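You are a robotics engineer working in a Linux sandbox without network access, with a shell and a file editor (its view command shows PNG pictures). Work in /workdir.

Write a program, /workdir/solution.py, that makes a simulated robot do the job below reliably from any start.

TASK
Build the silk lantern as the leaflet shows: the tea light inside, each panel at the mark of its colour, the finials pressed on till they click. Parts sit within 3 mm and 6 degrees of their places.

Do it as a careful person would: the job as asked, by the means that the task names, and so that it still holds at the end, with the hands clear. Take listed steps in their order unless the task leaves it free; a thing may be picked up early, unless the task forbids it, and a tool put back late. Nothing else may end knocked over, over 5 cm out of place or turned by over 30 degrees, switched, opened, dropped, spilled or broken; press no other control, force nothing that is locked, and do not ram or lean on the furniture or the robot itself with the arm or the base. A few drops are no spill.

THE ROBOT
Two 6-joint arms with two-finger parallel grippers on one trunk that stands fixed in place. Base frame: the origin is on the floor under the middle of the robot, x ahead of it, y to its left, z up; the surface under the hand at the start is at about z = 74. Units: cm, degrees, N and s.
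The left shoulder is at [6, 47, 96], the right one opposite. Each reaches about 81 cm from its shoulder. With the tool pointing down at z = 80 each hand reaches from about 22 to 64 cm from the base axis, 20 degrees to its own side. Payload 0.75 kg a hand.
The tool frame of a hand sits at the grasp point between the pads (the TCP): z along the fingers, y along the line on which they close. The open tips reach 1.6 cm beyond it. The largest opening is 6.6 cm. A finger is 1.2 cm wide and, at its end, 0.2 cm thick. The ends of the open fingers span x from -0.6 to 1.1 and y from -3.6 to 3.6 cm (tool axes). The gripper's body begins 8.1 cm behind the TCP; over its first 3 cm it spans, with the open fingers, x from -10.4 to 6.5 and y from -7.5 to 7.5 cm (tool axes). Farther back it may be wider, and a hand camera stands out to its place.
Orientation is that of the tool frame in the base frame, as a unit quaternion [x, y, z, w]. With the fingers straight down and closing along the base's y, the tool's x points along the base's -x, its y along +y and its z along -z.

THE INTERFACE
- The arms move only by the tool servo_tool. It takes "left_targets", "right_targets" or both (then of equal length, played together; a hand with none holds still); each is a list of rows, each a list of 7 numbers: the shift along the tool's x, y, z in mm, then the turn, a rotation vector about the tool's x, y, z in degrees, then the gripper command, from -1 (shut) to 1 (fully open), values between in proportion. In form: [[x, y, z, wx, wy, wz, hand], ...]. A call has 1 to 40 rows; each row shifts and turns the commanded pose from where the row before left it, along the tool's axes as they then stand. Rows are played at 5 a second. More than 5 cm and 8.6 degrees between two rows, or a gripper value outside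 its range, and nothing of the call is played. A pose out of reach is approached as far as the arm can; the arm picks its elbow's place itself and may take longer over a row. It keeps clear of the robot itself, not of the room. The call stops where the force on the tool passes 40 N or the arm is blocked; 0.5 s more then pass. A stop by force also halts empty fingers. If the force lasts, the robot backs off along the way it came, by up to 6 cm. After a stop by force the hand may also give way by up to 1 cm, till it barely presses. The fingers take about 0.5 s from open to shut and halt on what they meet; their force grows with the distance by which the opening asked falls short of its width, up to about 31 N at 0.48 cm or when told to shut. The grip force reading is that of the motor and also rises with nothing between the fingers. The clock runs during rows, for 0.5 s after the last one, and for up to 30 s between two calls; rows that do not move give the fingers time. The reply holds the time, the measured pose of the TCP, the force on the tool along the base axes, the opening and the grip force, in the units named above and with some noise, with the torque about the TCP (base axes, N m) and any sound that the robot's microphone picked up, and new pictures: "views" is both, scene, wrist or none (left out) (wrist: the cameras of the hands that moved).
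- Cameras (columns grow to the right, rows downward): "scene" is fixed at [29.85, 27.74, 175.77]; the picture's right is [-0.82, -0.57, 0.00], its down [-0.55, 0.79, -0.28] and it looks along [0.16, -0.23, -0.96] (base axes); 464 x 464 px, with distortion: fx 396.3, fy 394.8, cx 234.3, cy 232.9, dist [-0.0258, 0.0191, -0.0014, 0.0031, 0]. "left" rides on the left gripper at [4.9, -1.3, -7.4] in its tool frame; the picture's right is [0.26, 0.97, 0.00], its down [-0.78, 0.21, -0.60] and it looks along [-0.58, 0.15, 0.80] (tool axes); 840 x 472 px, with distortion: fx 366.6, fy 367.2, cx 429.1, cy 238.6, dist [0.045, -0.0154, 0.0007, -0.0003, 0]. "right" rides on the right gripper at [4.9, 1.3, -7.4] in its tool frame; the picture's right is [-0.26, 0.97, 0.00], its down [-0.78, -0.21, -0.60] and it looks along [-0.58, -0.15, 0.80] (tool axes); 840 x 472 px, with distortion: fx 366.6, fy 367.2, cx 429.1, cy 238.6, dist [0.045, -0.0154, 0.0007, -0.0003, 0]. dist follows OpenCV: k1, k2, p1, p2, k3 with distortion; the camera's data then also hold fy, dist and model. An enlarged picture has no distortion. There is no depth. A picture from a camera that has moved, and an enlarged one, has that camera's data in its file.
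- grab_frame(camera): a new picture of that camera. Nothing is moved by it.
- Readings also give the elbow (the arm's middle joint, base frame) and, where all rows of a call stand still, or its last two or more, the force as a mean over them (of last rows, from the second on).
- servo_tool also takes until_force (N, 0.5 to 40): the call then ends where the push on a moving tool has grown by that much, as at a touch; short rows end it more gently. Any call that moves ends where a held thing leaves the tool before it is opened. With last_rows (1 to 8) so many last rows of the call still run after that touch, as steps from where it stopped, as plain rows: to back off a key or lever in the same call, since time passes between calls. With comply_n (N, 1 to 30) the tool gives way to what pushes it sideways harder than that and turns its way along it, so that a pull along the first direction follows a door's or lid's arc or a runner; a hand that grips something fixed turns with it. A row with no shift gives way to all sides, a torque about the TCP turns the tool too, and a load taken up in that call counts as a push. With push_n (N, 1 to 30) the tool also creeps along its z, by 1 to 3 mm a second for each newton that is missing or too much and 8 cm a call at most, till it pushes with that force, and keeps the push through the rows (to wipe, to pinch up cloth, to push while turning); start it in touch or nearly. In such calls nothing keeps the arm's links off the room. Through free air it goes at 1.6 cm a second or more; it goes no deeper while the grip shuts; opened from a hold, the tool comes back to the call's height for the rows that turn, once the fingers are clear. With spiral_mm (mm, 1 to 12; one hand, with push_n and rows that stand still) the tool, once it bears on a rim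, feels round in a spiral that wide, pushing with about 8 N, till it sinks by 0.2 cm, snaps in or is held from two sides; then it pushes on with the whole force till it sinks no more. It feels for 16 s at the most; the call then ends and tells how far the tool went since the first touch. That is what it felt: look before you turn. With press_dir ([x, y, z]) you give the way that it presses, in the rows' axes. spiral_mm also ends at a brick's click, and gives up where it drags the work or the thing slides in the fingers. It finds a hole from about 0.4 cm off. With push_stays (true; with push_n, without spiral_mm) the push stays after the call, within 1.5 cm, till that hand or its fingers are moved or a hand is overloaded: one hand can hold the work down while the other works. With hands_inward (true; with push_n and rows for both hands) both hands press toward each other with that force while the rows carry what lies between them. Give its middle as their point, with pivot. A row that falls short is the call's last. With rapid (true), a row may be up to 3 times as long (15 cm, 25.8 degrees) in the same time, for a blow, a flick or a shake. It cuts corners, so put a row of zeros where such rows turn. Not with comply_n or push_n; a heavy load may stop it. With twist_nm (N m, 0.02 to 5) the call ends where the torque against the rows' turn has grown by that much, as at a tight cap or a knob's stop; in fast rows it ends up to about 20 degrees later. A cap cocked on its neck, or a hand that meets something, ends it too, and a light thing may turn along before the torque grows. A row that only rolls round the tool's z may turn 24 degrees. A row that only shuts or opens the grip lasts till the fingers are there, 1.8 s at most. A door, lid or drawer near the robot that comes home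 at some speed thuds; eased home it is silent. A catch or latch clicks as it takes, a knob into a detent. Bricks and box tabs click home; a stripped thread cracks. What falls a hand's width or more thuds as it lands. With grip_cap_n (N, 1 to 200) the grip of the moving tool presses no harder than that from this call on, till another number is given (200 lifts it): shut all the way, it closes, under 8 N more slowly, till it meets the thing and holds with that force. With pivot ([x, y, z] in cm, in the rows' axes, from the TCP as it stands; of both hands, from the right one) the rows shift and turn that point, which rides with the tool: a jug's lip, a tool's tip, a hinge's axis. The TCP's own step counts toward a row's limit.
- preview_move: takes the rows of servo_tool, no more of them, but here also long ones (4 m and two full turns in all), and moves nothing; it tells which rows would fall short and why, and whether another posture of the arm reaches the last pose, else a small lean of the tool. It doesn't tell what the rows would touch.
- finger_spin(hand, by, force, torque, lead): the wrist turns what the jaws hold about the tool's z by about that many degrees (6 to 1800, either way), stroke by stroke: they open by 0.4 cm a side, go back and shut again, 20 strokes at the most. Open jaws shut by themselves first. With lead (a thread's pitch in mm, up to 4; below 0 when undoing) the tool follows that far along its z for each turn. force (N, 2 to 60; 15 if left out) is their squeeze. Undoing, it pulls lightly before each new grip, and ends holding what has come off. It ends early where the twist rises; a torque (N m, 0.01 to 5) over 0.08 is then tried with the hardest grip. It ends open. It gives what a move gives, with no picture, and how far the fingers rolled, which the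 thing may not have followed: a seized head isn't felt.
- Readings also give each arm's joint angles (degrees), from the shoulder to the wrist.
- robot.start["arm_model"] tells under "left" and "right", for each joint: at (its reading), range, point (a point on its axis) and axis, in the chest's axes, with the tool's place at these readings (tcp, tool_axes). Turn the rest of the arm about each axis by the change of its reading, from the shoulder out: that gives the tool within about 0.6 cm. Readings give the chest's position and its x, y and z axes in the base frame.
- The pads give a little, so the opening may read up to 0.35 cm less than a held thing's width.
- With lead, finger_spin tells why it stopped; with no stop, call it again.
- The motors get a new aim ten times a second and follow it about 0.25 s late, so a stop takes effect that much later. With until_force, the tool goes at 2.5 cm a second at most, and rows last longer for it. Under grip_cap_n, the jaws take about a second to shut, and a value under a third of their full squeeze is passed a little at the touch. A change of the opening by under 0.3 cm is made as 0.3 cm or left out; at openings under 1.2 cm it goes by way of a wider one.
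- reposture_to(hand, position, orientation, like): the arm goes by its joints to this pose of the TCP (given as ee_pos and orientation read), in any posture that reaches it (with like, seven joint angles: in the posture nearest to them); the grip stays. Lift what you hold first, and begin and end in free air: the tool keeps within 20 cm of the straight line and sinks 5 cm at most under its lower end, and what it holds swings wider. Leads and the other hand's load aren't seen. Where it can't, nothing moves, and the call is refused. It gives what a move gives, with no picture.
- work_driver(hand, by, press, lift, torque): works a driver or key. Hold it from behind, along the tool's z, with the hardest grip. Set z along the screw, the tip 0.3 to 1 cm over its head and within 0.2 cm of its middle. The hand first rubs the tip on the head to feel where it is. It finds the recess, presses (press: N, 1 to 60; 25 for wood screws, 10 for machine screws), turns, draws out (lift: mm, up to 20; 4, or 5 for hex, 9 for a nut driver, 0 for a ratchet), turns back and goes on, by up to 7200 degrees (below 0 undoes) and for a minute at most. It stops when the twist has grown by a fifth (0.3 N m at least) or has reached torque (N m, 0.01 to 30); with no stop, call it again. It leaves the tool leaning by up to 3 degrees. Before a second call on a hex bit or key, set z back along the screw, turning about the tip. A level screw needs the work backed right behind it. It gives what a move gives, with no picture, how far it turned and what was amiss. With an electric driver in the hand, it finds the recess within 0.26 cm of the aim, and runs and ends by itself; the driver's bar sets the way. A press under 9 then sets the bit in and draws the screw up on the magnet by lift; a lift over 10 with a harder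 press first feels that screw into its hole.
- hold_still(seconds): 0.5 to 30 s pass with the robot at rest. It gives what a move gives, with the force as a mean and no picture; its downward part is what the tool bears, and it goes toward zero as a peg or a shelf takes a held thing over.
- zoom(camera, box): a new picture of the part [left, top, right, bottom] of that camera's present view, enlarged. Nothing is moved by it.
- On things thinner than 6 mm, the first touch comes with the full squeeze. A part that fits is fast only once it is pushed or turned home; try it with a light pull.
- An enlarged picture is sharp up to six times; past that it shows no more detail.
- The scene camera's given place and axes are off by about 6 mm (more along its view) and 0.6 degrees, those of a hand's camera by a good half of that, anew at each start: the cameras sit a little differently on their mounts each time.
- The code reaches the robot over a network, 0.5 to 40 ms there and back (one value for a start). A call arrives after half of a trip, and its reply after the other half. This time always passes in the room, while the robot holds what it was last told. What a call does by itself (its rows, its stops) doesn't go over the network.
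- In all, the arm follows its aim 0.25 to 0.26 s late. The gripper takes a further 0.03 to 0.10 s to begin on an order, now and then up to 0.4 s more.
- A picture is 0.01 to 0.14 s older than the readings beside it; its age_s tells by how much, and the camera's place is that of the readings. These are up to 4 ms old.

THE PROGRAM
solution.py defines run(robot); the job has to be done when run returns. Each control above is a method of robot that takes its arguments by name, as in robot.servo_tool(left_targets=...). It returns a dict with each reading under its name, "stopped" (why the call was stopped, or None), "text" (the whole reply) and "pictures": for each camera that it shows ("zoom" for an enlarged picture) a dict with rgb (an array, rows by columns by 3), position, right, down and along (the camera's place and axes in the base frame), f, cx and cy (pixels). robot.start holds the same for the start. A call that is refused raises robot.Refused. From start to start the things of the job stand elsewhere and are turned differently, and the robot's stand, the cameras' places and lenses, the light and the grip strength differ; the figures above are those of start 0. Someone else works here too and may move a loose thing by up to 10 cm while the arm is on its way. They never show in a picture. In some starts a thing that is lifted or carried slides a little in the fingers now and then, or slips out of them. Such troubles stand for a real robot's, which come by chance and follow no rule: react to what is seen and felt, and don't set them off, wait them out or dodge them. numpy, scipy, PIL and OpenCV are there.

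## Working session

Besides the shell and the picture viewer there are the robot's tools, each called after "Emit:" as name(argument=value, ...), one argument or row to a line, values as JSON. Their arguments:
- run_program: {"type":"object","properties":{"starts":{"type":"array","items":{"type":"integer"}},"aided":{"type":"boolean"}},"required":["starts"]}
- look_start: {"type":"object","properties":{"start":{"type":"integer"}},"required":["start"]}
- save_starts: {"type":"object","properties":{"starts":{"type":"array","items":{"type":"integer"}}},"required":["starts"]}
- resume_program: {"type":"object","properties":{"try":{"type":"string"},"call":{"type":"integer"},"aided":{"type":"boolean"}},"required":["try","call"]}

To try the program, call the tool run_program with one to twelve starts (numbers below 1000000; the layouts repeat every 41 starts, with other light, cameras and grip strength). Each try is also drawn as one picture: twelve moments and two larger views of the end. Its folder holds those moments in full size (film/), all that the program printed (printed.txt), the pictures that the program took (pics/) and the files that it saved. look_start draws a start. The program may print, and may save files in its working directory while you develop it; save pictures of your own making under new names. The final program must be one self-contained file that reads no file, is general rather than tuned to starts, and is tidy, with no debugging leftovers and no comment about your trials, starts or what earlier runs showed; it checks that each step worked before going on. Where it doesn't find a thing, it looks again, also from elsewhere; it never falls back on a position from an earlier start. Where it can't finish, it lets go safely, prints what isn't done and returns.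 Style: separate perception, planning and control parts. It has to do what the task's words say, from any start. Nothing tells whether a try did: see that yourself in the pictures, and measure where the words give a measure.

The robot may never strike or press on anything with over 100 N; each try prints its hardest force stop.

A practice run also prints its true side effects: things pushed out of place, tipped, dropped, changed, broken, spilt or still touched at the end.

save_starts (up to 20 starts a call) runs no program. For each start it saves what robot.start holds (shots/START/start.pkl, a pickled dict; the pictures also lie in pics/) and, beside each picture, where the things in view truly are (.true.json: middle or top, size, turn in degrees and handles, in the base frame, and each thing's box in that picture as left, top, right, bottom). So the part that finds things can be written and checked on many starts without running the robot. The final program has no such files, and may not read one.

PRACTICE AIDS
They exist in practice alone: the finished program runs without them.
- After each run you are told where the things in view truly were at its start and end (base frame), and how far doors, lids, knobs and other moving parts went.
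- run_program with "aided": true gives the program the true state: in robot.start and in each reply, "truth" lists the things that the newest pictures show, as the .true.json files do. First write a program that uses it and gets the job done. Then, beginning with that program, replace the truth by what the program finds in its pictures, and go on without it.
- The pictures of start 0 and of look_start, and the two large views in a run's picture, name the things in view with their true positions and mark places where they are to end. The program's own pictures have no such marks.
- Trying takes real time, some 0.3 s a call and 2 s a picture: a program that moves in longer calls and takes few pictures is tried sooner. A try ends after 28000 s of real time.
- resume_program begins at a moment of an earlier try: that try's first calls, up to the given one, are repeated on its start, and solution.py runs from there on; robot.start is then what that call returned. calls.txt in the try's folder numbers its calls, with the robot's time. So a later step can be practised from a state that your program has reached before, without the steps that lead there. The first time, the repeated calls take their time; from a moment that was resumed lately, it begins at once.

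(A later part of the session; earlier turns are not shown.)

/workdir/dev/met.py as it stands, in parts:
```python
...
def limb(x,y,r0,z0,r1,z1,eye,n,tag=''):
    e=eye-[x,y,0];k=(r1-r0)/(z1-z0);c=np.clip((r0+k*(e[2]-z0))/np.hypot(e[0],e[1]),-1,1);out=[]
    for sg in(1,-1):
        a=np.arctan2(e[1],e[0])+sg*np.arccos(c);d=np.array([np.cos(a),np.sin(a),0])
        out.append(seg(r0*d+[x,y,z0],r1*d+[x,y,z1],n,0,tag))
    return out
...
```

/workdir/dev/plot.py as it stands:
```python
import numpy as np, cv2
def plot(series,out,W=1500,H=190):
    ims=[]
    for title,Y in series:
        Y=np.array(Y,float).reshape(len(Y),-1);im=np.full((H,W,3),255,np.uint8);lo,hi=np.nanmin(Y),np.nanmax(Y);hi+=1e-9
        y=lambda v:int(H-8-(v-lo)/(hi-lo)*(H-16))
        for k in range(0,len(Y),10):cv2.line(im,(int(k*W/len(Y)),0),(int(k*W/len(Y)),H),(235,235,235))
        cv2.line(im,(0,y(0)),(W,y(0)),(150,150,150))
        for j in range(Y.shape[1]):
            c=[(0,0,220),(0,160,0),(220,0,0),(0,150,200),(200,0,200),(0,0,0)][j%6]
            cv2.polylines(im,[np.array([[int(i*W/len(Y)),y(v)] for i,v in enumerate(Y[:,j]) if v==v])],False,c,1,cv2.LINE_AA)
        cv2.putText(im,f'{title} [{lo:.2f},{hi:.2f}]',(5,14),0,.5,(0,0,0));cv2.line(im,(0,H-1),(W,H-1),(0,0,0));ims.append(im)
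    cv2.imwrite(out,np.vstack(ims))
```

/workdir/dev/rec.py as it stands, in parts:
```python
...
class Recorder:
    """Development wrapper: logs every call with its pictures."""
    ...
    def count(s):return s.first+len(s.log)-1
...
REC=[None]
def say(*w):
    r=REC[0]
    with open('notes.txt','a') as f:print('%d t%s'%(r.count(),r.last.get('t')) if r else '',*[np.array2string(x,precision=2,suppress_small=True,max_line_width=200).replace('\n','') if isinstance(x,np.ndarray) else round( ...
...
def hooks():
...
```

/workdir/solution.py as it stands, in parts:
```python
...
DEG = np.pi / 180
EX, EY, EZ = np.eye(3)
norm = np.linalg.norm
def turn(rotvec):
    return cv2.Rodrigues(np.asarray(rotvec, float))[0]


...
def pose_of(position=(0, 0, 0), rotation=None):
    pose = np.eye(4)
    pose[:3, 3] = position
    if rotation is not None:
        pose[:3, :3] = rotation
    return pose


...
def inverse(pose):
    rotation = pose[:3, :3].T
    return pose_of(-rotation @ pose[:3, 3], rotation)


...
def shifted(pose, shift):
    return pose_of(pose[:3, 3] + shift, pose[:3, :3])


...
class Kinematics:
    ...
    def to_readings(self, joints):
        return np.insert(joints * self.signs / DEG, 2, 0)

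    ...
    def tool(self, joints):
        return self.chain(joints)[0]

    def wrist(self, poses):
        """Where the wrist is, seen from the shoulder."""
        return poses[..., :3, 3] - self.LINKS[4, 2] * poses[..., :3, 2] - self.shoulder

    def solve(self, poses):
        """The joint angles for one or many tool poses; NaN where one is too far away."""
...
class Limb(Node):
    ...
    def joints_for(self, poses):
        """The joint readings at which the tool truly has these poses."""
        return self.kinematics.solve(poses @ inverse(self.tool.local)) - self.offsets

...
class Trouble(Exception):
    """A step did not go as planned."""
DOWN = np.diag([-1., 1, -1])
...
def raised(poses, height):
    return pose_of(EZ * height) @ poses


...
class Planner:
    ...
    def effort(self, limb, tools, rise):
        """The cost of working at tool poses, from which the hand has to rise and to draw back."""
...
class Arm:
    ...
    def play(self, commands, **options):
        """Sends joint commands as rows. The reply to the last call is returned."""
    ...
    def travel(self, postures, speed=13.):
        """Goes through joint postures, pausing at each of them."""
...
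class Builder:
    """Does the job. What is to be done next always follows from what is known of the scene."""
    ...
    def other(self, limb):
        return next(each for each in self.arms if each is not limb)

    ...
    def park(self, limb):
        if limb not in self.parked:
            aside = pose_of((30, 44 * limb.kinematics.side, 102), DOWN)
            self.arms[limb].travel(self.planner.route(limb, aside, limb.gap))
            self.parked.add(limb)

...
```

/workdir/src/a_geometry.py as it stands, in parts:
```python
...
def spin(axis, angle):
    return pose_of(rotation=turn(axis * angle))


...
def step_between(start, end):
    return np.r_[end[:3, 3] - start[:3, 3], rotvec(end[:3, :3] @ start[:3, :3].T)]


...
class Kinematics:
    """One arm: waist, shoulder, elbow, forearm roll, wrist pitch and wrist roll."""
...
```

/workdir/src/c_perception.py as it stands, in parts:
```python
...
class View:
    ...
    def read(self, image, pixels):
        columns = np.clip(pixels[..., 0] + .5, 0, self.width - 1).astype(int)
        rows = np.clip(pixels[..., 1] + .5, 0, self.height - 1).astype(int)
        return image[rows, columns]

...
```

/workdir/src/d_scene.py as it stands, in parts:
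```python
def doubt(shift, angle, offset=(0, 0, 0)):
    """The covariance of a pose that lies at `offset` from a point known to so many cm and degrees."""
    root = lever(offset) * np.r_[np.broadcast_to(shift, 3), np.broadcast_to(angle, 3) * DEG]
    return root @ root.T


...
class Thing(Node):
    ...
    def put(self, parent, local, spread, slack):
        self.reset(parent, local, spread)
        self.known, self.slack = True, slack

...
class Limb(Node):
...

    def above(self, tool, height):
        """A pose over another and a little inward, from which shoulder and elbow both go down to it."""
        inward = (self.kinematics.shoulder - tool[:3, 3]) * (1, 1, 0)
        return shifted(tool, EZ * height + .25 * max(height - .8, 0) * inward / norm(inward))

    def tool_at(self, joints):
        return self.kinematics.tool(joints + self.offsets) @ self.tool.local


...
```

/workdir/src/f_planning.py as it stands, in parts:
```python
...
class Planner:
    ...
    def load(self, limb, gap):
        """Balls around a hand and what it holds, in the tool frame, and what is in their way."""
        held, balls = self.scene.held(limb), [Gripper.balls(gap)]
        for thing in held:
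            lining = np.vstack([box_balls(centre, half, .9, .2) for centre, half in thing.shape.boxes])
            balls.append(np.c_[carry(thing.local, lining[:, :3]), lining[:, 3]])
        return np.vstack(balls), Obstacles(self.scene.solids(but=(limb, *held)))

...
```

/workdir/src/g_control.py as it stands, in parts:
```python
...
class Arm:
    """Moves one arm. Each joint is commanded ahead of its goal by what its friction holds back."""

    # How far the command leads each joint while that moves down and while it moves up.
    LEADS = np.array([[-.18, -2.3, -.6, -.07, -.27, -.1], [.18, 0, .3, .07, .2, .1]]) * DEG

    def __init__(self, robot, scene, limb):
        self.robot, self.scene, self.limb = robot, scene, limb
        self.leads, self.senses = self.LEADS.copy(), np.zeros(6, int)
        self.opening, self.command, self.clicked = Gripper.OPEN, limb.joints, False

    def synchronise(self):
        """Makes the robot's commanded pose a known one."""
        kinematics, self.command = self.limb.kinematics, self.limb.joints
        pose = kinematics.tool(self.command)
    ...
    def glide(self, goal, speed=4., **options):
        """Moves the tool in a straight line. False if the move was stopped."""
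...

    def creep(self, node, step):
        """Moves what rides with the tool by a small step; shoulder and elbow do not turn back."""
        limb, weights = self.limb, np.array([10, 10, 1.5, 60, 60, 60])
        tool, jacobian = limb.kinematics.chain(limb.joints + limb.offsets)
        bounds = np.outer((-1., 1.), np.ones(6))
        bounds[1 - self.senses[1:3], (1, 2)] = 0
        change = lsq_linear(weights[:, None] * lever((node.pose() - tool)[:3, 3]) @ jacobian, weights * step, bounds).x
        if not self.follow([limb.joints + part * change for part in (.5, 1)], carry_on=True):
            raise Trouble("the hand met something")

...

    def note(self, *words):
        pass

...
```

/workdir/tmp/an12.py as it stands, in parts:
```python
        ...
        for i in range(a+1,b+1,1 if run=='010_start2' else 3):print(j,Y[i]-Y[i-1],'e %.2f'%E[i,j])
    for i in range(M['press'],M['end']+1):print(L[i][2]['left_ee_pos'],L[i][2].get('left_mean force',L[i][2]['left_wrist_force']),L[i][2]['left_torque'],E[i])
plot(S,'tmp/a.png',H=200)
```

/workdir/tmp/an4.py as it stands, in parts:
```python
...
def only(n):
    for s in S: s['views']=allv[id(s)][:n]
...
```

View /workdir/tmp/a.png

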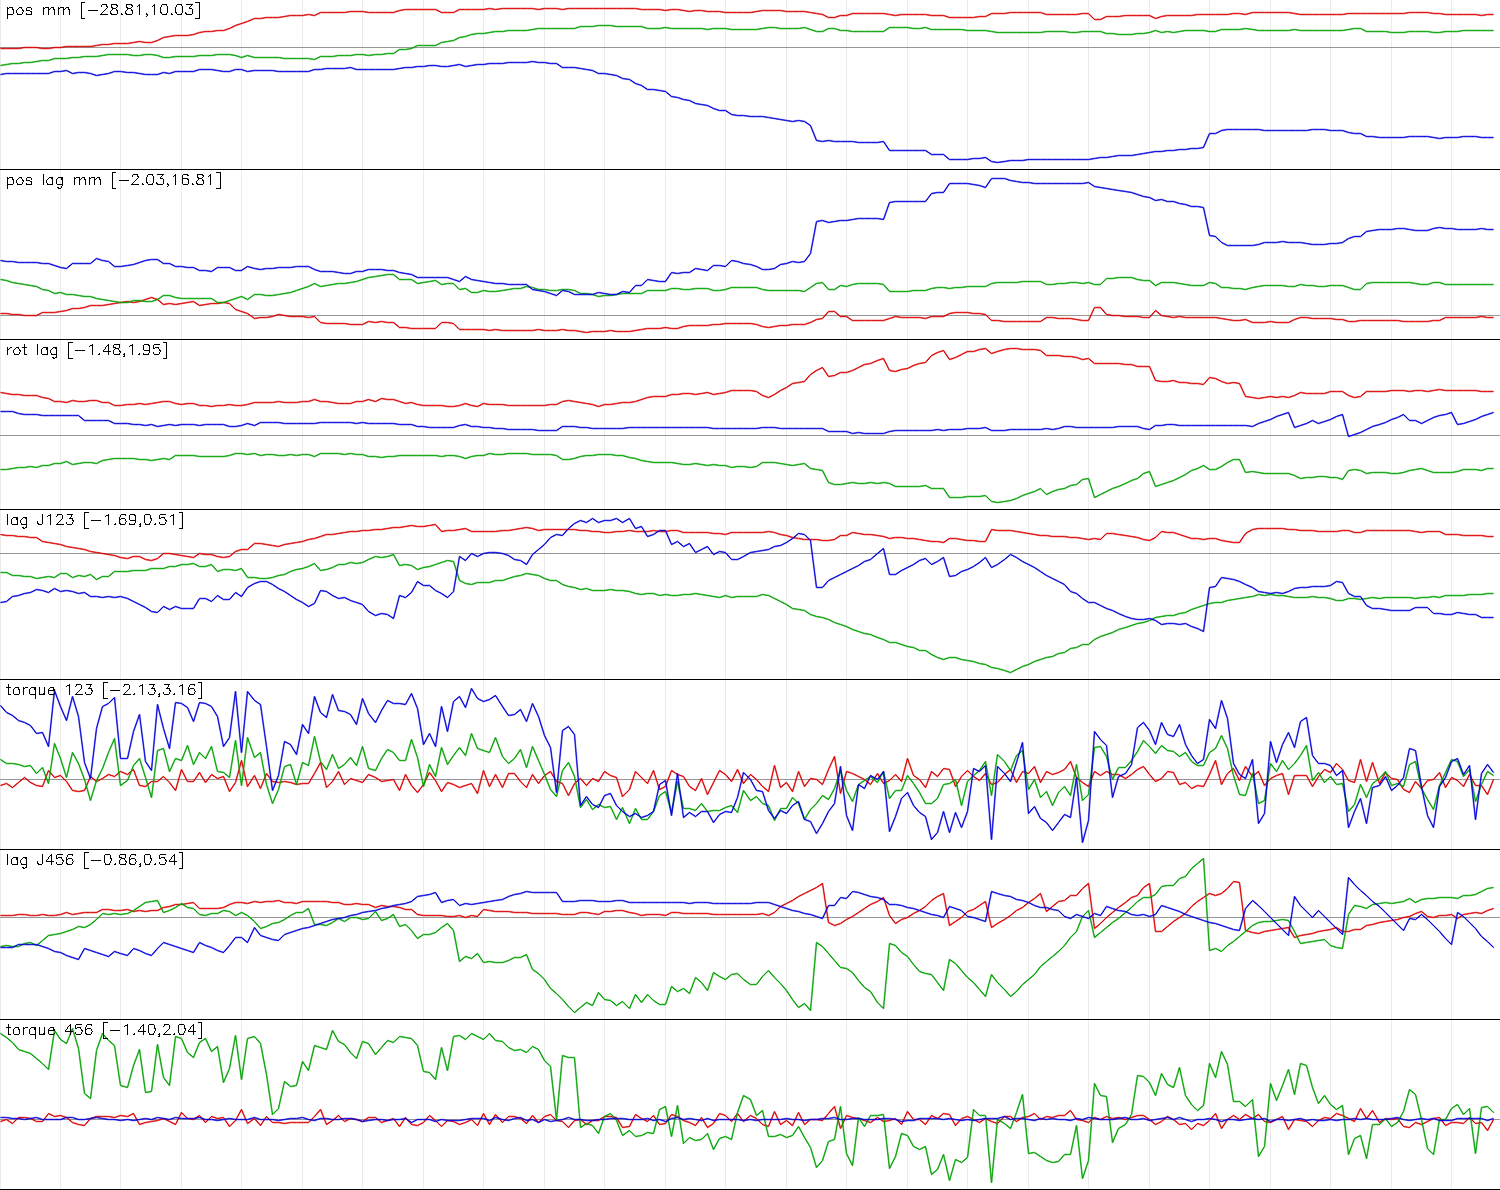

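```bash
cd /workdir && cat src/*.py dev/rec.py > solution.py && cat >> solution.py <<'EOF'

def run(robot):
    r=REC[0]=Recorder(robot);b=Builder(r);limb=b.scene.limbs['right'];arm=b.arms[limb];out=[];K=limb.kinematics
    b.park(b.other(limb));rng=np.random.default_rng(0)
    goal=pose_of((38,-5,102),turn(EZ*.9)@turn(EY*-10*DEG)@DOWN)
    for w in (0,.25,.5,1.,-1):
        arm.travel([limb.joints_for(goal)-2*DEG,limb.joints_for(goal)])
        for k in range(24):
            d=rng.uniform(.02,.15,6)*DEG;c=arm.command+d;back=np.eye(6)[1]*DEG
            rep=arm.play([c-d/2,c] if w==0 else [c-w*back,c] if w>0 else [c-.5*back,c,c-.3*back,c]);out.append((w,arm.command.copy(),limb.joints.copy(),np.r_[limb.force,rep['right_torque']]))
    pickle.dump(out,open('steps.pkl','wb'))
EOF
```

```text
(no output)
```

Emit:
run_program(
  starts=[0],
  aided=true,
)

```text
start 0: the program ran to its end; ended at 145 s after 128 calls; force stops 0; side effects: none; picture: runs/020_start0/film.png
truly, at the start (base frame, cm): lantern base middle [47.6, -0.8, 80.3], turned -178.0 degrees; grooved post middle [50.7, -18.0, 79.5], turned -92.0 degrees; grooved post middle [57.2, -18.2, 79.5], turned -92.0 degrees; grooved post middle [50.5, -24.0, 79.5], turned -92.0 degrees; grooved post middle [57.0, -24.2, 79.5], turned -92.0 degrees; battery tea light middle [30.7, 17.6, 76.4], turned 99.0 degrees; red silk panel middle [45.8, 25.4, 79.3], turned -89.0 degrees; blue silk panel middle [56.8, 25.6, 79.3], turned -89.0 degrees; black silk panel middle [51.3, 25.5, 79.3], turned -89.0 degrees; yellow silk panel middle [40.3, 25.3, 79.3], turned -89.0 degrees; lantern top frame middle [39.1, -25.1, 76.4], turned -92.0 degrees; gold finial middle [52.0, -28.4, 75.8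], turned 79.0 degrees; gold finial middle [56.6, -29.9, 75.8], turned 88.0 degrees; gold finial middle [52.6, -35.8, 75.8], turned -164.0 degrees; gold finial middle [60.7, -35.8, 74.9], turned -90.0 degrees; post board middle [45.9, -25.3, 75.2], turned -92.0 degrees
truly, at the end (base frame, cm): lantern base middle [47.6, -0.8, 80.3], turned -178.0 degrees; grooved post middle [50.7, -18.0, 79.5], turned -92.0 degrees; grooved post middle [57.2, -18.2, 79.5], turned -92.0 degrees; grooved post middle [50.5, -24.0, 79.5], turned -92.0 degrees; grooved post middle [57.0, -24.2, 79.5], turned -92.0 degrees; battery tea light middle [30.7, 17.6, 76.4], turned 99.0 degrees; red silk panel middle [45.8, 25.4, 79.3], turned -89.0 degrees; blue silk panel middle [56.8, 25.6, 79.3], turned -89.0 degrees; black silk panel middle [51.3, 25.5, 79.3], turned -89.0 degrees; yellow silk panel middle [40.3, 25.3, 79.3], turned -89.0 degrees; lantern top frame middle [39.1, -25.1, 76.4], turned -92.0 degrees; gold finial middle [52.0, -28.4, 75.8], turned 79.0 degrees; gold finial middle [56.6, -29.9, 75.8], turned 88.0 degrees; gold finial middle [52.6, -35.8, 75.8], turned -164.0 degrees; gold finial middle [60.7, -35.8, 74.9], turned -90.0 degrees; post board middle [45.9, -25.3, 75.2], turned -92.0 degrees
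```

```bash
cd /workdir && cat > tmp/t19.py <<'EOF'
exec(open('dev/dv.py').read());exec(open('dev/plot.py').read())
o=pickle.load(open('runs/%s_start0/steps.pkl'%sys.argv[1],'rb'));K=Kinematics('right')
C=np.array([x[1] for x in o]);J=np.array([x[2] for x in o]);W=np.array([x[3] for x in o])
L=(C-J)/DEG
for k in range(0,len(o),24):print(o[k][0],np.diff(L[k+4:k+24],axis=0).std(axis=0),L[k+4:k+24].mean(axis=0))
plot([('J%d'%(j+1),L[:,j]) for j in range(6)],'tmp/a.png',W=1200,H=120)
EOF
python tmp/t19.py 020
```

```text
0 [0.087 0.123 0.132 0.143 0.179 0.111] [ 0.085 -0.414 -0.155  0.086  0.054  0.013]
0.25 [0.076 0.117 0.262 0.138 0.246 0.131] [ 0.024 -0.426 -0.255  0.112  0.026  0.032]
0.5 [0.048 0.094 0.259 0.076 0.253 0.075] [ 0.075 -0.406 -0.453  0.101  0.048  0.016]
1.0 [0.06  0.171 0.285 0.07  0.245 0.107] [ 0.027 -0.326 -0.335  0.09  -0.124  0.091]
-1 [0.073 0.097 0.222 0.099 0.197 0.155] [ 0.047 -0.333 -0.483  0.097 -0.038  0.078]
```

View /workdir/tmp/a.png

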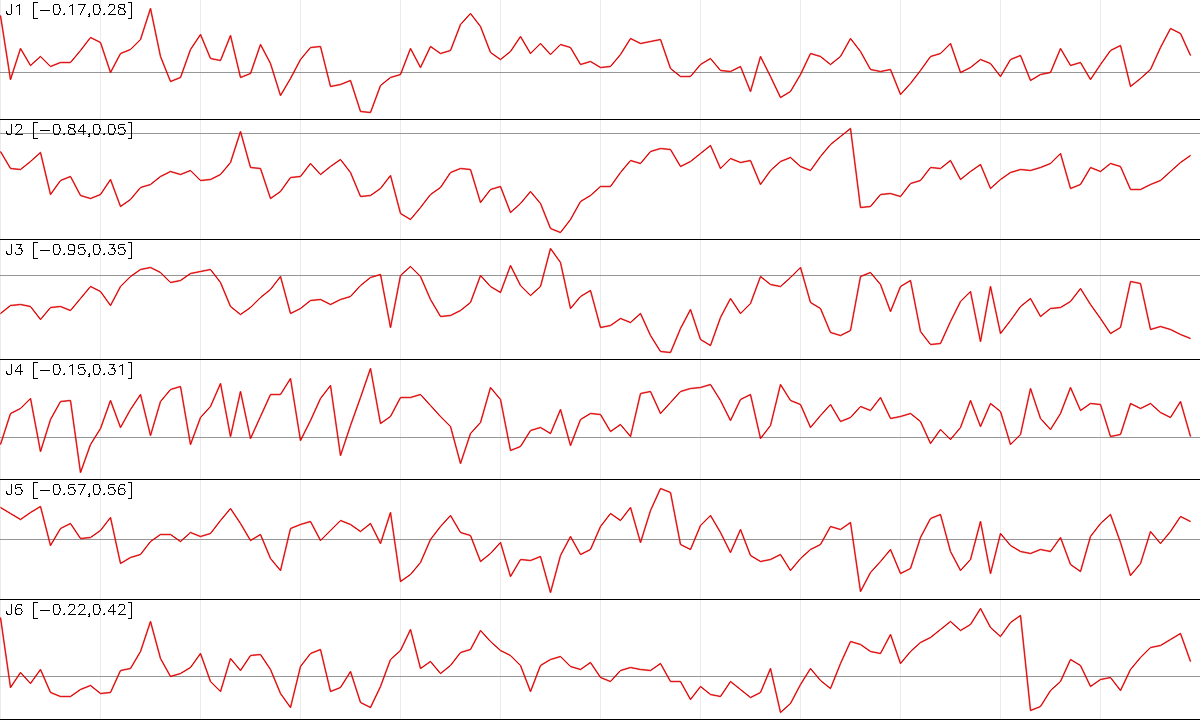

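```bash
cd /workdir && cat src/*.py dev/rec.py > solution.py && cat >> solution.py <<'EOF'

def run(robot):
    r=REC[0]=Recorder(robot);b=Builder(r);limb=b.scene.limbs['right'];arm=b.arms[limb];out=[];K=limb.kinematics
    b.park(b.other(limb));rng=np.random.default_rng(0)
    goal=pose_of((38,-5,102),turn(EZ*.9)@turn(EY*-10*DEG)@DOWN)
    def repo(c):
        pose=K.tool(c);arm.command=c
        rep=r.reposture_to(hand='right',position=pose[:3,3].tolist(),orientation=Rotation.from_matrix(pose[:3,:3]).as_quat().tolist(),like=K.to_readings(c).tolist())
        b.scene.read(rep);return rep
    for w in (0,1,2,3,4):
        arm.travel([limb.joints_for(goal)-2*DEG,limb.joints_for(goal)])
        for k in range(24):
            d=rng.uniform(.02,.15,6)*DEG;c=arm.command+d
            if w==0:rep=repo(c)
            if w==1:rep=repo(arm.command+d/3)
            if w==2:rep=repo(arm.command+d*3)
            if w==3:up=K.solve(raised(K.tool(c),.3));rep=arm.play([up,c,up,c])
            if w==4:rep=repo(arm.command+d*([1,1,1,1,1,1] if k<8 else [-1,1,1,-1,-1,-1]))
            out.append((w,arm.command.copy(),limb.joints.copy(),np.r_[limb.force,rep['right_torque'],rep['t']]))
    pickle.dump(out,open('steps.pkl','wb'))
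EOF
```

```text
(no output)
```

Emit:
run_program(
  starts=[0],
  aided=true,
)

```text
start 0: the program ran to its end; ended at 126 s after 128 calls; force stops 0; side effects: none; picture: runs/021_start0/film.png
truly, at the start (base frame, cm): lantern base middle [47.6, -0.8, 80.3], turned -178.0 degrees; grooved post middle [50.7, -18.0, 79.5], turned -92.0 degrees; grooved post middle [57.2, -18.2, 79.5], turned -92.0 degrees; grooved post middle [50.5, -24.0, 79.5], turned -92.0 degrees; grooved post middle [57.0, -24.2, 79.5], turned -92.0 degrees; battery tea light middle [30.7, 17.6, 76.4], turned 99.0 degrees; red silk panel middle [45.8, 25.4, 79.3], turned -89.0 degrees; blue silk panel middle [56.8, 25.6, 79.3], turned -89.0 degrees; black silk panel middle [51.3, 25.5, 79.3], turned -89.0 degrees; yellow silk panel middle [40.3, 25.3, 79.3], turned -89.0 degrees; lantern top frame middle [39.1, -25.1, 76.4], turned -92.0 degrees; gold finial middle [52.0, -28.4, 75.8], turned 79.0 degrees; gold finial middle [56.6, -29.9, 75.8], turned 88.0 degrees; gold finial middle [52.6, -35.8, 75.8], turned -164.0 degrees; gold finial middle [60.7, -35.8, 74.9], turned -90.0 degrees; post board middle [45.9, -25.3, 75.2], turned -92.0 degrees
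truly, at the end (base frame, cm): lantern base middle [47.6, -0.8, 80.3], turned -178.0 degrees; grooved post middle [50.7, -18.0, 79.5], turned -92.0 degrees; grooved post middle [57.2, -18.2, 79.5], turned -92.0 degrees; grooved post middle [50.5, -24.0, 79.5], turned -92.0 degrees; grooved post middle [57.0, -24.2, 79.5], turned -92.0 degrees; battery tea light middle [30.7, 17.6, 76.4], turned 99.0 degrees; red silk panel middle [45.8, 25.4, 79.3], turned -89.0 degrees; blue silk panel middle [56.8, 25.6, 79.3], turned -89.0 degrees; black silk panel middle [51.3, 25.5, 79.3], turned -89.0 degrees; yellow silk panel middle [40.3, 25.3, 79.3], turned -89.0 degrees; lantern top frame middle [39.1, -25.1, 76.4], turned -92.0 degrees; gold finial middle [52.0, -28.4, 75.8], turned 79.0 degrees; gold finial middle [56.6, -29.9, 75.8], turned 88.0 degrees; gold finial middle [52.6, -35.8, 75.8], turned -164.0 degrees; gold finial middle [60.7, -35.8, 74.9], turned -90.0 degrees; post board middle [45.9, -25.3, 75.2], turned -92.0 degrees
```

```bash
cd /workdir && echo "print(np.diff(W[:,-1]))" >> tmp/t19.py; python tmp/t19.py 021
```

```text
0 [0.062 0.101 0.08  0.128 0.18  0.129] [ 0.132 -0.334 -0.231  0.104  0.068  0.147]
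1 [0.052 0.059 0.122 0.108 0.093 0.075] [ 0.115 -0.382 -0.295  0.054  0.036  0.034]
2 [0.095 0.112 0.161 0.165 0.15  0.156] [ 0.148 -0.271 -0.097  0.208  0.194  0.08 ]
3 [0.068 0.148 0.313 0.095 0.366 0.08 ] [ 0.054 -0.504 -0.26   0.057 -0.04  -0.001]
4 [0.058 0.124 0.127 0.108 0.165 0.081] [-0.073 -0.346 -0.19  -0.098 -0.161  0.044]
[0.7 0.8 0.7 0.7 0.8 0.7 0.8 0.7 0.7 0.8 0.7 0.7 0.8 0.7 0.7 0.8 0.7 0.8 0.7 0.7 0.8 0.7 0.7 3.7 0.8 0.7 0.7 0.8 0.7 0.7 0.8 0.7 0.8 0.7 0.7 0.8 0.7 0.8 0.7 0.7 0.7 0.8 0.7 0.8 0.7 0.8 0.7 3.5 0.7 0.8 0.7 0.8 0.7 0.8
 0.7 0.8 0.7 0.8 0.7 0.7 0.8 0.7 0.8 0.7 0.8 0.7 0.8 0.7 0.8 0.7 0.8 4.9 1.3 1.4 1.3 1.3 1.4 1.3 1.4 1.3 1.4 1.3 1.3 1.4 1.3 1.4 1.3 1.3 1.4 1.3 1.4 1.3 1.3 1.4 1.3 3.7 0.7 0.8 0.7 0.7 0.8 0.7 0.7 0.8 0.7 0.8 0.7 0.7
 0.8 0.7 0.7 0.8 0.7 0.8 0.7 0.7 0.8 0.7 0.7]
```

View /workdir/tmp/a.png

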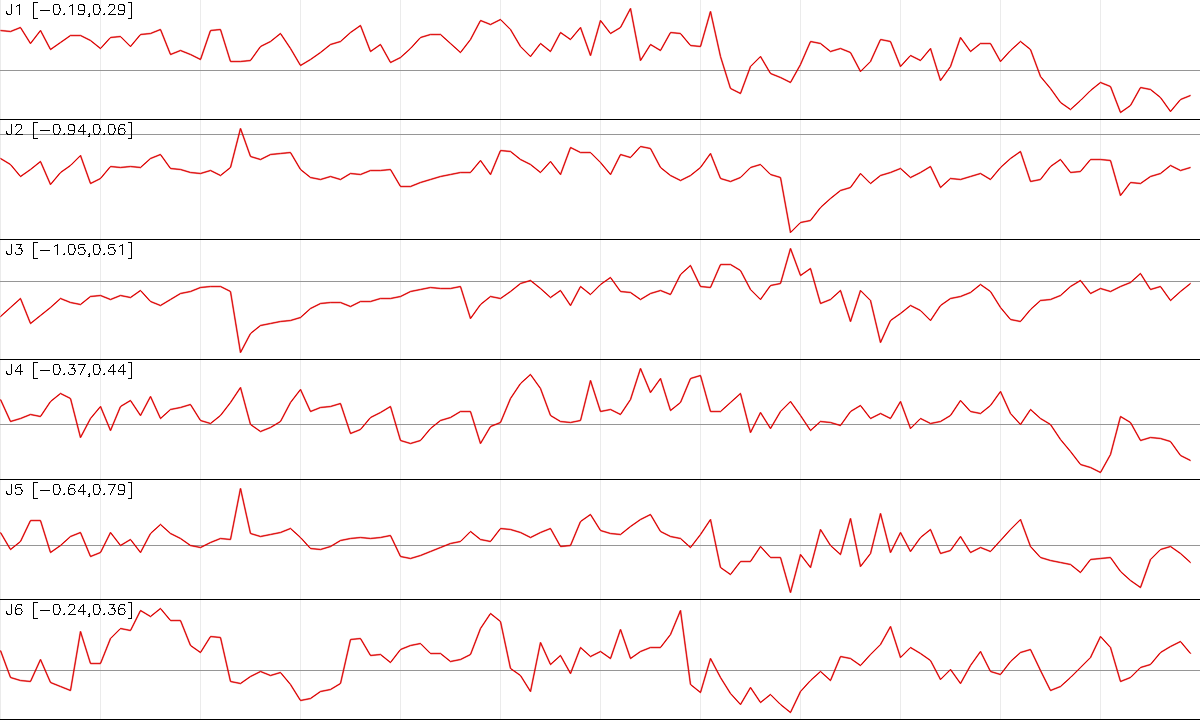

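```bash
cd /workdir && cat > tmp/t20.py <<'EOF'
exec(open('dev/dv.py').read())
K=Kinematics('right')
for run in('020','021'):
  o=pickle.load(open('runs/%s_start0/steps.pkl'%run,'rb'))
  C=np.array([x[1] for x in o]);J=np.array([x[2] for x in o])
  for off in(0,8):
    F=lambda j:spin(EZ,-.92)@K.tool(j)@pose_of(EZ*off)
    L=np.array([step_between(F(j),F(c)) for j,c in zip(J,C)])*[10,10,10,1/DEG,1/DEG,1/DEG]
    for k in range(0,len(o),24):print(run,off,o[k][0],np.diff(L[k+4:k+24],axis=0).std(axis=0).round(2),L[k+4:k+24].std(axis=0).round(2))
o=pickle.load(open('runs/019_start0/steps.pkl','rb'));C=np.array([x[1] for x in o]);J=np.array([x[2] for x in o])
F=lambda j:spin(EZ,-.92)@K.tool(j)@pose_of(EZ*8)
L=np.array([step_between(F(j),F(c)) for j,c in zip(J,C)])*[10,10,10,1/DEG,1/DEG,1/DEG]
for k in range(8,len(o),40):print(o[k][0],np.diff(L[k+10:k+40],axis=0).std(axis=0).round(2))
E=np.array([step_between(F(J[0]),F(j)) for j in J])*[10,10,10,1/DEG,1/DEG,1/DEG]
print(E[8:128:2].round(1)[:,:3].T)
EOF
python tmp/t20.py
```

```text
020 0 0 [0.45 0.61 0.92 0.14 0.24 0.06] [0.52 0.54 1.34 0.1  0.24 0.09]
020 0 0.25 [0.47 0.67 0.99 0.13 0.18 0.08] [0.5  0.87 0.92 0.1  0.21 0.08]
020 0 0.5 [0.59 0.44 1.13 0.08 0.18 0.06] [0.69 0.44 0.98 0.09 0.18 0.06]
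020 0 1.0 [0.54 0.44 1.43 0.06 0.24 0.08] [0.61 0.52 1.57 0.06 0.22 0.13]
020 0 -1 [0.48 0.59 1.13 0.09 0.19 0.15] [0.37 0.57 1.01 0.07 0.15 0.15]
020 8 0 [0.75 0.65 0.96 0.14 0.24 0.06] [0.83 0.58 1.38 0.1  0.24 0.09]
020 8 0.25 [0.67 0.76 1.   0.13 0.18 0.08] [0.72 0.88 0.93 0.1  0.21 0.08]
020 8 0.5 [0.81 0.49 1.14 0.08 0.18 0.06] [0.7  0.48 1.   0.09 0.18 0.06]
020 8 1.0 [0.78 0.44 1.45 0.06 0.24 0.08] [0.8  0.51 1.57 0.06 0.22 0.13]
020 8 -1 [0.72 0.62 1.15 0.09 0.19 0.15] [0.54 0.6  1.02 0.07 0.15 0.15]
021 0 0 [0.4  0.55 0.8  0.12 0.22 0.1 ] [0.33 0.43 0.76 0.08 0.17 0.14]
021 0 1 [0.36 0.44 0.8  0.1  0.15 0.06] [0.4  0.43 0.72 0.1  0.14 0.1 ]
021 0 2 [0.75 0.55 0.81 0.17 0.21 0.15] [0.56 0.42 0.68 0.14 0.18 0.11]
021 0 3 [0.51 0.56 1.54 0.09 0.2  0.06] [0.64 0.49 1.29 0.06 0.14 0.1 ]
021 0 4 [0.31 0.46 0.99 0.1  0.18 0.06] [0.29 1.24 0.97 0.16 0.16 0.11]
021 8 0 [0.7  0.65 0.83 0.12 0.22 0.1 ] [0.56 0.5  0.79 0.08 0.17 0.14]
021 8 1 [0.55 0.51 0.82 0.1  0.15 0.06] [0.56 0.52 0.75 0.1  0.14 0.1 ]
021 8 2 [0.99 0.58 0.81 0.17 0.21 0.15] [0.78 0.49 0.67 0.14 0.18 0.11]
021 8 3 [0.7  0.59 1.54 0.09 0.2  0.06] [0.68 0.5  1.3  0.06 0.14 0.1 ]
021 8 4 [0.5  0.52 1.01 0.1  0.18 0.06] [0.48 1.45 0.99 0.16 0.16 0.11]
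axis0 [0.18 0.31 0.25 0.02 0.03 0.03]
axis1 [0.31 0.21 0.21 0.01 0.03 0.02]
axis2 [0.18 0.11 0.37 0.01 0.04 0.01]
axis3 [0.2  0.31 0.49 0.08 0.05 0.02]
axis4 [0.26 0.55 0.62 0.14 0.06 0.02]
axis5 [0.21 0.12 0.17 0.03 0.05 0.12]
[[  1.3   1.8   2.1   2.4   2.6   3.1   3.5   3.5   3.6   3.6   3.7   4.4   4.5   5.    5.6   5.6   6.1   6.7   6.8   6.8   7.    7.    6.7   7.8   8.    8.2   8.2   8.1   8.2   9.4   9.8  10.5  10.6  10.8  12.2  12.8
   12.9  13.3  13.6  13.7  13.8  14.   14.1  13.9  14.4  14.6  14.7  14.6  14.4  14.   13.6  13.6  13.4  13.1  13.2  13.2  13.   12.8  12.7  13.4]
 [  0.8   0.8   0.9   0.8   0.8   0.7   0.8   0.3   0.4  -0.1  -1.2  -1.3  -1.4  -1.9  -1.9  -2.4  -3.8  -5.   -5.1  -5.2  -5.6  -5.7  -5.8  -6.1  -6.   -5.9  -5.9  -5.6  -5.6  -5.5  -5.4  -4.8  -4.7  -3.7  -3.6  -3.1
   -3.1  -2.8  -2.7  -2.6  -2.6  -2.4  -2.3  -2.4  -2.2  -2.2  -2.1  -2.2  -2.2  -2.   -2.2  -2.   -2.2  -1.9  -2.   -1.7  -1.7  -1.9  -1.9  -2. ]
 [  0.3   0.8   0.3   0.5  -0.2   0.2   0.8   0.6   0.1  -0.    0.4   0.8   0.9   1.3   1.    0.9   1.3   1.    1.1   0.9   0.9   0.8   1.2   1.5   1.6   1.7   1.4   1.2   1.3   1.6   1.8   2.2   2.2   2.1   2.7   2.4
    2.6   2.9   3.    3.    3.3   3.    2.8   1.8   1.5   1.    0.2  -0.3  -1.1  -2.7  -3.9  -4.3  -5.9  -6.6  -7.6  -8.7  -9.2 -10.4 -10.6 -10.6]]
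```

```bash
cd /workdir && python - <<'EOF'
p='src/g_control.py';s=open(p).read()
a=s.index("    def creep(self");b=s.index("    def note(self")
s=s[:a]+'''    def shift(self, shift, rows=1, **options):
        """Shifts the command without turning it."""
        kinematics = self.limb.kinematics
        start = kinematics.tool(self.command)
        path = kinematics.solve(np.array([shifted(start, shift * (k + 1) / rows) for k in range(rows)]))
        if np.isnan(path).any():
            raise Trouble("out of reach")
        return not self.play(path, **options)["stopped"]

    def sag(self):
        """How far the command lies below the tool."""
        return (self.limb.kinematics.tool(self.limb.joints) - self.limb.kinematics.tool(self.command))[2, 3]

    def hover(self, node, goal, *heights):
        """Takes what rides with the tool through some heights over a pose."""
        tool = goal @ inverse(node.pose()) @ self.limb.tool.pose()
        for k, height in enumerate(heights):
            if not self.glide(self.limb.above(tool, height), carry_on=k > 0):
                raise Trouble("the hand met something")

    def home_in(self, node, goal, tolerance):
        """Lowers what rides with the tool to just over a pose, by small shifts that close the gap.

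        The elbow's friction turns a shift outward into a drop inward, so the way leads inward only.
        """
        limb, restarts = self.limb, 0
        for _ in range(45):
            outward, sideways, reach = limb.bearings()
            error = step_between(node.pose(), goal)
            out, side, height = error[:3] @ outward, error[:3] @ sideways, -error[2]
            allowed = tolerance * (1 + restarts / 4)
            aligned = np.hypot(out, side) < allowed
            self.note("home", np.r_[out * 10, side * 10, height * 10, error[3:] / DEG].round(1))
            if aligned and -.1 < height < .22:
                return height
            give = .7 * max((limb.kinematics.wrist(limb.tool.pose())[2]) / reach, 0)
            if height < .08 or out > .8 * allowed + give * (height - .15) or norm(error[3:]) > (1 + restarts / 3) * DEG:
                restarts += 1
                self.hover(node, goal, 2.5, 1.3)
                continue
            descent = np.clip(height - (.12 if aligned else .35) + 2 * min(out, 0), 0, .25)
            slack = max(self.WAIST_SLACK - np.sign(side) * (self.command - limb.joints)[0], 0) * reach
            self.shift(outward * np.clip(.7 * out, -.12, give * descent) - EZ * descent
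                       + sideways * (.8 * side + np.sign(side) * slack * (abs(side) > allowed / 2)))
        raise Trouble("the hand does not settle")

    def stroke(self, depth, speed=1., **options):
        """Moves the command straight down, and tells how far the tool has followed."""
        start = self.limb.tool.pose()
        self.shift(-EZ * depth, 1 + int(abs(depth) / speed * 5), **options)
        return (start - self.limb.tool.pose())[2, 3]

'''+s[b:]
s=s.replace("[.18, 0, .3, .07, .2, .1]]) * DEG\n","[.18, 0, .3, .07, .2, .1]]) * DEG\n    WAIST_SLACK = .06 * DEG\n")
open(p,'w').write(s)
p='src/d_scene.py';s=open(p).read()
a=s.index("    def above(self");b=s.index("    def tool_at(self")
s=s[:a]+'''    def bearings(self, tool=None):
        """The level directions away from the shoulder and around it at a tool pose, and the distance."""
        away = ((self.tool.pose() if tool is None else tool)[:3, 3] - self.kinematics.shoulder) * (1, 1, 0)
        return away / norm(away), np.cross(EZ, away) / norm(away), norm(away)

    def above(self, tool, height):
        """A pose over another and a little outward, from which shoulder and elbow both go down to it."""
        return shifted(tool, EZ * height + self.bearings(tool)[0] * (.08 + .08 * height))

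'''+s[b:]
open(p,'w').write(s)
EOF
cat src/*.py dev/rec.py > solution.py && cat >> solution.py <<'EOF'

def run(robot):
    r=REC[0]=Recorder(robot);hooks();b=Builder(r);sc=b.scene;rng=np.random.default_rng(int(r.start['left_ee_pos'][0]*100))
    for limb in sc.limbs.values():
        arm=b.arms[limb];K=limb.kinematics;b.park(b.other(limb));th=sc.light;n=0
        while n<8:
            tilt=rng.choice([0,0,15,30]);z=rng.choice([91,95]);xy=rng.uniform((30,-6),(42,6))
            tool=pose_of((*xy,z));home=np.arctan2(*(tool[:3,3]-K.shoulder)[1::-1])
            tool=tool@spin(EZ,home+rng.uniform(-.7,.7))@spin(EY,-tilt*DEG)@pose_of(rotation=DOWN)@spin(EZ,rng.choice([0,np.pi,np.pi/2]))
            if b.planner.effort(limb,tool[None],3)[0]>2:continue
            n+=1;goal=pose_of(tool[:3,3]-EZ*8);th.put(limb.tool,inverse(tool)@goal,doubt(.1,1),None)
            arm.travel([limb.joints_for(limb.above(tool,2.5))]);b.parked.discard(limb);c=r.count()
            try:
                arm.hover(th,goal,1.3);goal=shifted(goal,rng.normal(size=3)*.07)
                left=arm.home_in(th,goal,.04);e0=step_between(goal,th.pose());arm.stroke(left+.1);e=step_between(goal,th.pose())
                say('RESULT',limb.name,tilt,z,'calls',r.count()-c,(e0[:3]*10).round(1),(e[:3]*10).round(1),(e[3:]/DEG).round(1))
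            except Trouble as t:say('RESULT',t)
            th.known=False;arm.glide(raised(tool,4))
EOF
```

```text
(no output)
```

Emit:
run_program(
  starts=[0,1],
  aided=true,
)

```text
start 0: the program ran to its end; ended at 392 s after 360 calls; force stops 0; side effects: none; picture: runs/022_start0/film.png
truly, at the start (base frame, cm): lantern base middle [47.6, -0.8, 80.3], turned -178.0 degrees; grooved post middle [50.7, -18.0, 79.5], turned -92.0 degrees; grooved post middle [57.2, -18.2, 79.5], turned -92.0 degrees; grooved post middle [50.5, -24.0, 79.5], turned -92.0 degrees; grooved post middle [57.0, -24.2, 79.5], turned -92.0 degrees; battery tea light middle [30.7, 17.6, 76.4], turned 99.0 degrees; red silk panel middle [45.8, 25.4, 79.3], turned -89.0 degrees; blue silk panel middle [56.8, 25.6, 79.3], turned -89.0 degrees; black silk panel middle [51.3, 25.5, 79.3], turned -89.0 degrees; yellow silk panel middle [40.3, 25.3, 79.3], turned -89.0 degrees; lantern top frame middle [39.1, -25.1, 76.4], turned -92.0 degrees; gold finial middle [52.0, -28.4, 75.8], turned 79.0 degrees; gold finial middle [56.6, -29.9, 75.8], turned 88.0 degrees; gold finial middle [52.6, -35.8, 75.8], turned -164.0 degrees; gold finial middle [60.7, -35.8, 74.9], turned -90.0 degrees; post board middle [45.9, -25.3, 75.2], turned -92.0 degrees
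truly, at the end (base frame, cm): lantern base middle [47.6, -0.8, 80.3], turned -178.0 degrees; grooved post middle [50.7, -18.0, 79.5], turned -92.0 degrees; grooved post middle [57.2, -18.2, 79.5], turned -92.0 degrees; grooved post middle [50.5, -24.0, 79.5], turned -92.0 degrees; grooved post middle [57.0, -24.2, 79.5], turned -92.0 degrees; battery tea light middle [30.7, 17.6, 76.4], turned 99.0 degrees; red silk panel middle [45.8, 25.4, 79.3], turned -89.0 degrees; blue silk panel middle [56.8, 25.6, 79.3], turned -89.0 degrees; black silk panel middle [51.3, 25.5, 79.3], turned -89.0 degrees; yellow silk panel middle [40.3, 25.3, 79.3], turned -89.0 degrees; lantern top frame middle [39.1, -25.1, 76.4], turned -92.0 degrees; gold finial middle [52.0, -28.4, 75.8], turned 79.0 degrees; gold finial middle [56.6, -29.9, 75.8], turned 88.0 degrees; gold finial middle [52.6, -35.8, 75.8], turned -164.0 degrees; gold finial middle [60.7, -35.8, 74.9], turned -90.0 degrees; post board middle [45.9, -25.3, 75.2], turned -92.0 degrees

start 1: the program ran to its end; ended at 434 s after 396 calls; force stops 0; side effects: none; picture: runs/022_start1/film.png
truly, at the start (base frame, cm): lantern base middle [46.9, 1.7, 80.3], turned -154.0 degrees; grooved post middle [48.5, -19.7, 79.5], turned -80.0 degrees; grooved post middle [54.8, -18.5, 79.5], turned -80.0 degrees; grooved post middle [49.5, -25.6, 79.5], turned -80.0 degrees; grooved post middle [55.9, -24.4, 79.5], turned -80.0 degrees; battery tea light middle [29.7, 29.4, 76.4], turned 164.0 degrees; red silk panel middle [44.9, 22.5, 79.3], turned -90.0 degrees; blue silk panel middle [55.9, 22.5, 79.3], turned -90.0 degrees; black silk panel middle [50.4, 22.5, 79.3], turned -90.0 degrees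; yellow silk panel middle [39.4, 22.5, 79.3], turned -90.0 degrees; lantern top frame middle [38.7, -29.1, 76.4], turned -80.0 degrees; gold finial middle [51.0, -31.1, 75.8], turned 100.0 degrees; gold finial middle [54.8, -30.3, 75.8], turned -107.0 degrees; gold finial middle [51.9, -36.0, 75.8], turned 100.0 degrees; gold finial middle [60.2, -38.0, 74.9], turned 9.0 degrees; panel board middle [45.0, 22.5, 75.3], turned -90.0 degrees
truly, at the end (base frame, cm): lantern base middle [46.9, 1.7, 80.3], turned -154.0 degrees; grooved post middle [48.5, -19.7, 79.5], turned -80.0 degrees; grooved post middle [54.8, -18.5, 79.5], turned -80.0 degrees; grooved post middle [49.5, -25.6, 79.5], turned -80.0 degrees; grooved post middle [55.9, -24.4, 79.5], turned -80.0 degrees; battery tea light middle [29.7, 29.4, 76.4], turned 164.0 degrees; red silk panel middle [44.9, 22.5, 79.3], turned -90.0 degrees; blue silk panel middle [55.9, 22.5, 79.3], turned -90.0 degrees; black silk panel middle [50.4, 22.5, 79.3], turned -90.0 degrees; yellow silk panel middle [39.4, 22.5, 79.3], turned -90.0 degrees; lantern top frame middle [38.7, -29.1, 76.4], turned -80.0 degrees; gold finial middle [51.0, -31.1, 75.8], turned 100.0 degrees; gold finial middle [54.8, -30.3, 75.8], turned -107.0 degrees; gold finial middle [51.9, -36.0, 75.8], turned 100.0 degrees; gold finial middle [60.2, -38.0, 74.9], turned 9.0 degrees; panel board middle [45.0, 22.5, 75.3], turned -90.0 degrees
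```

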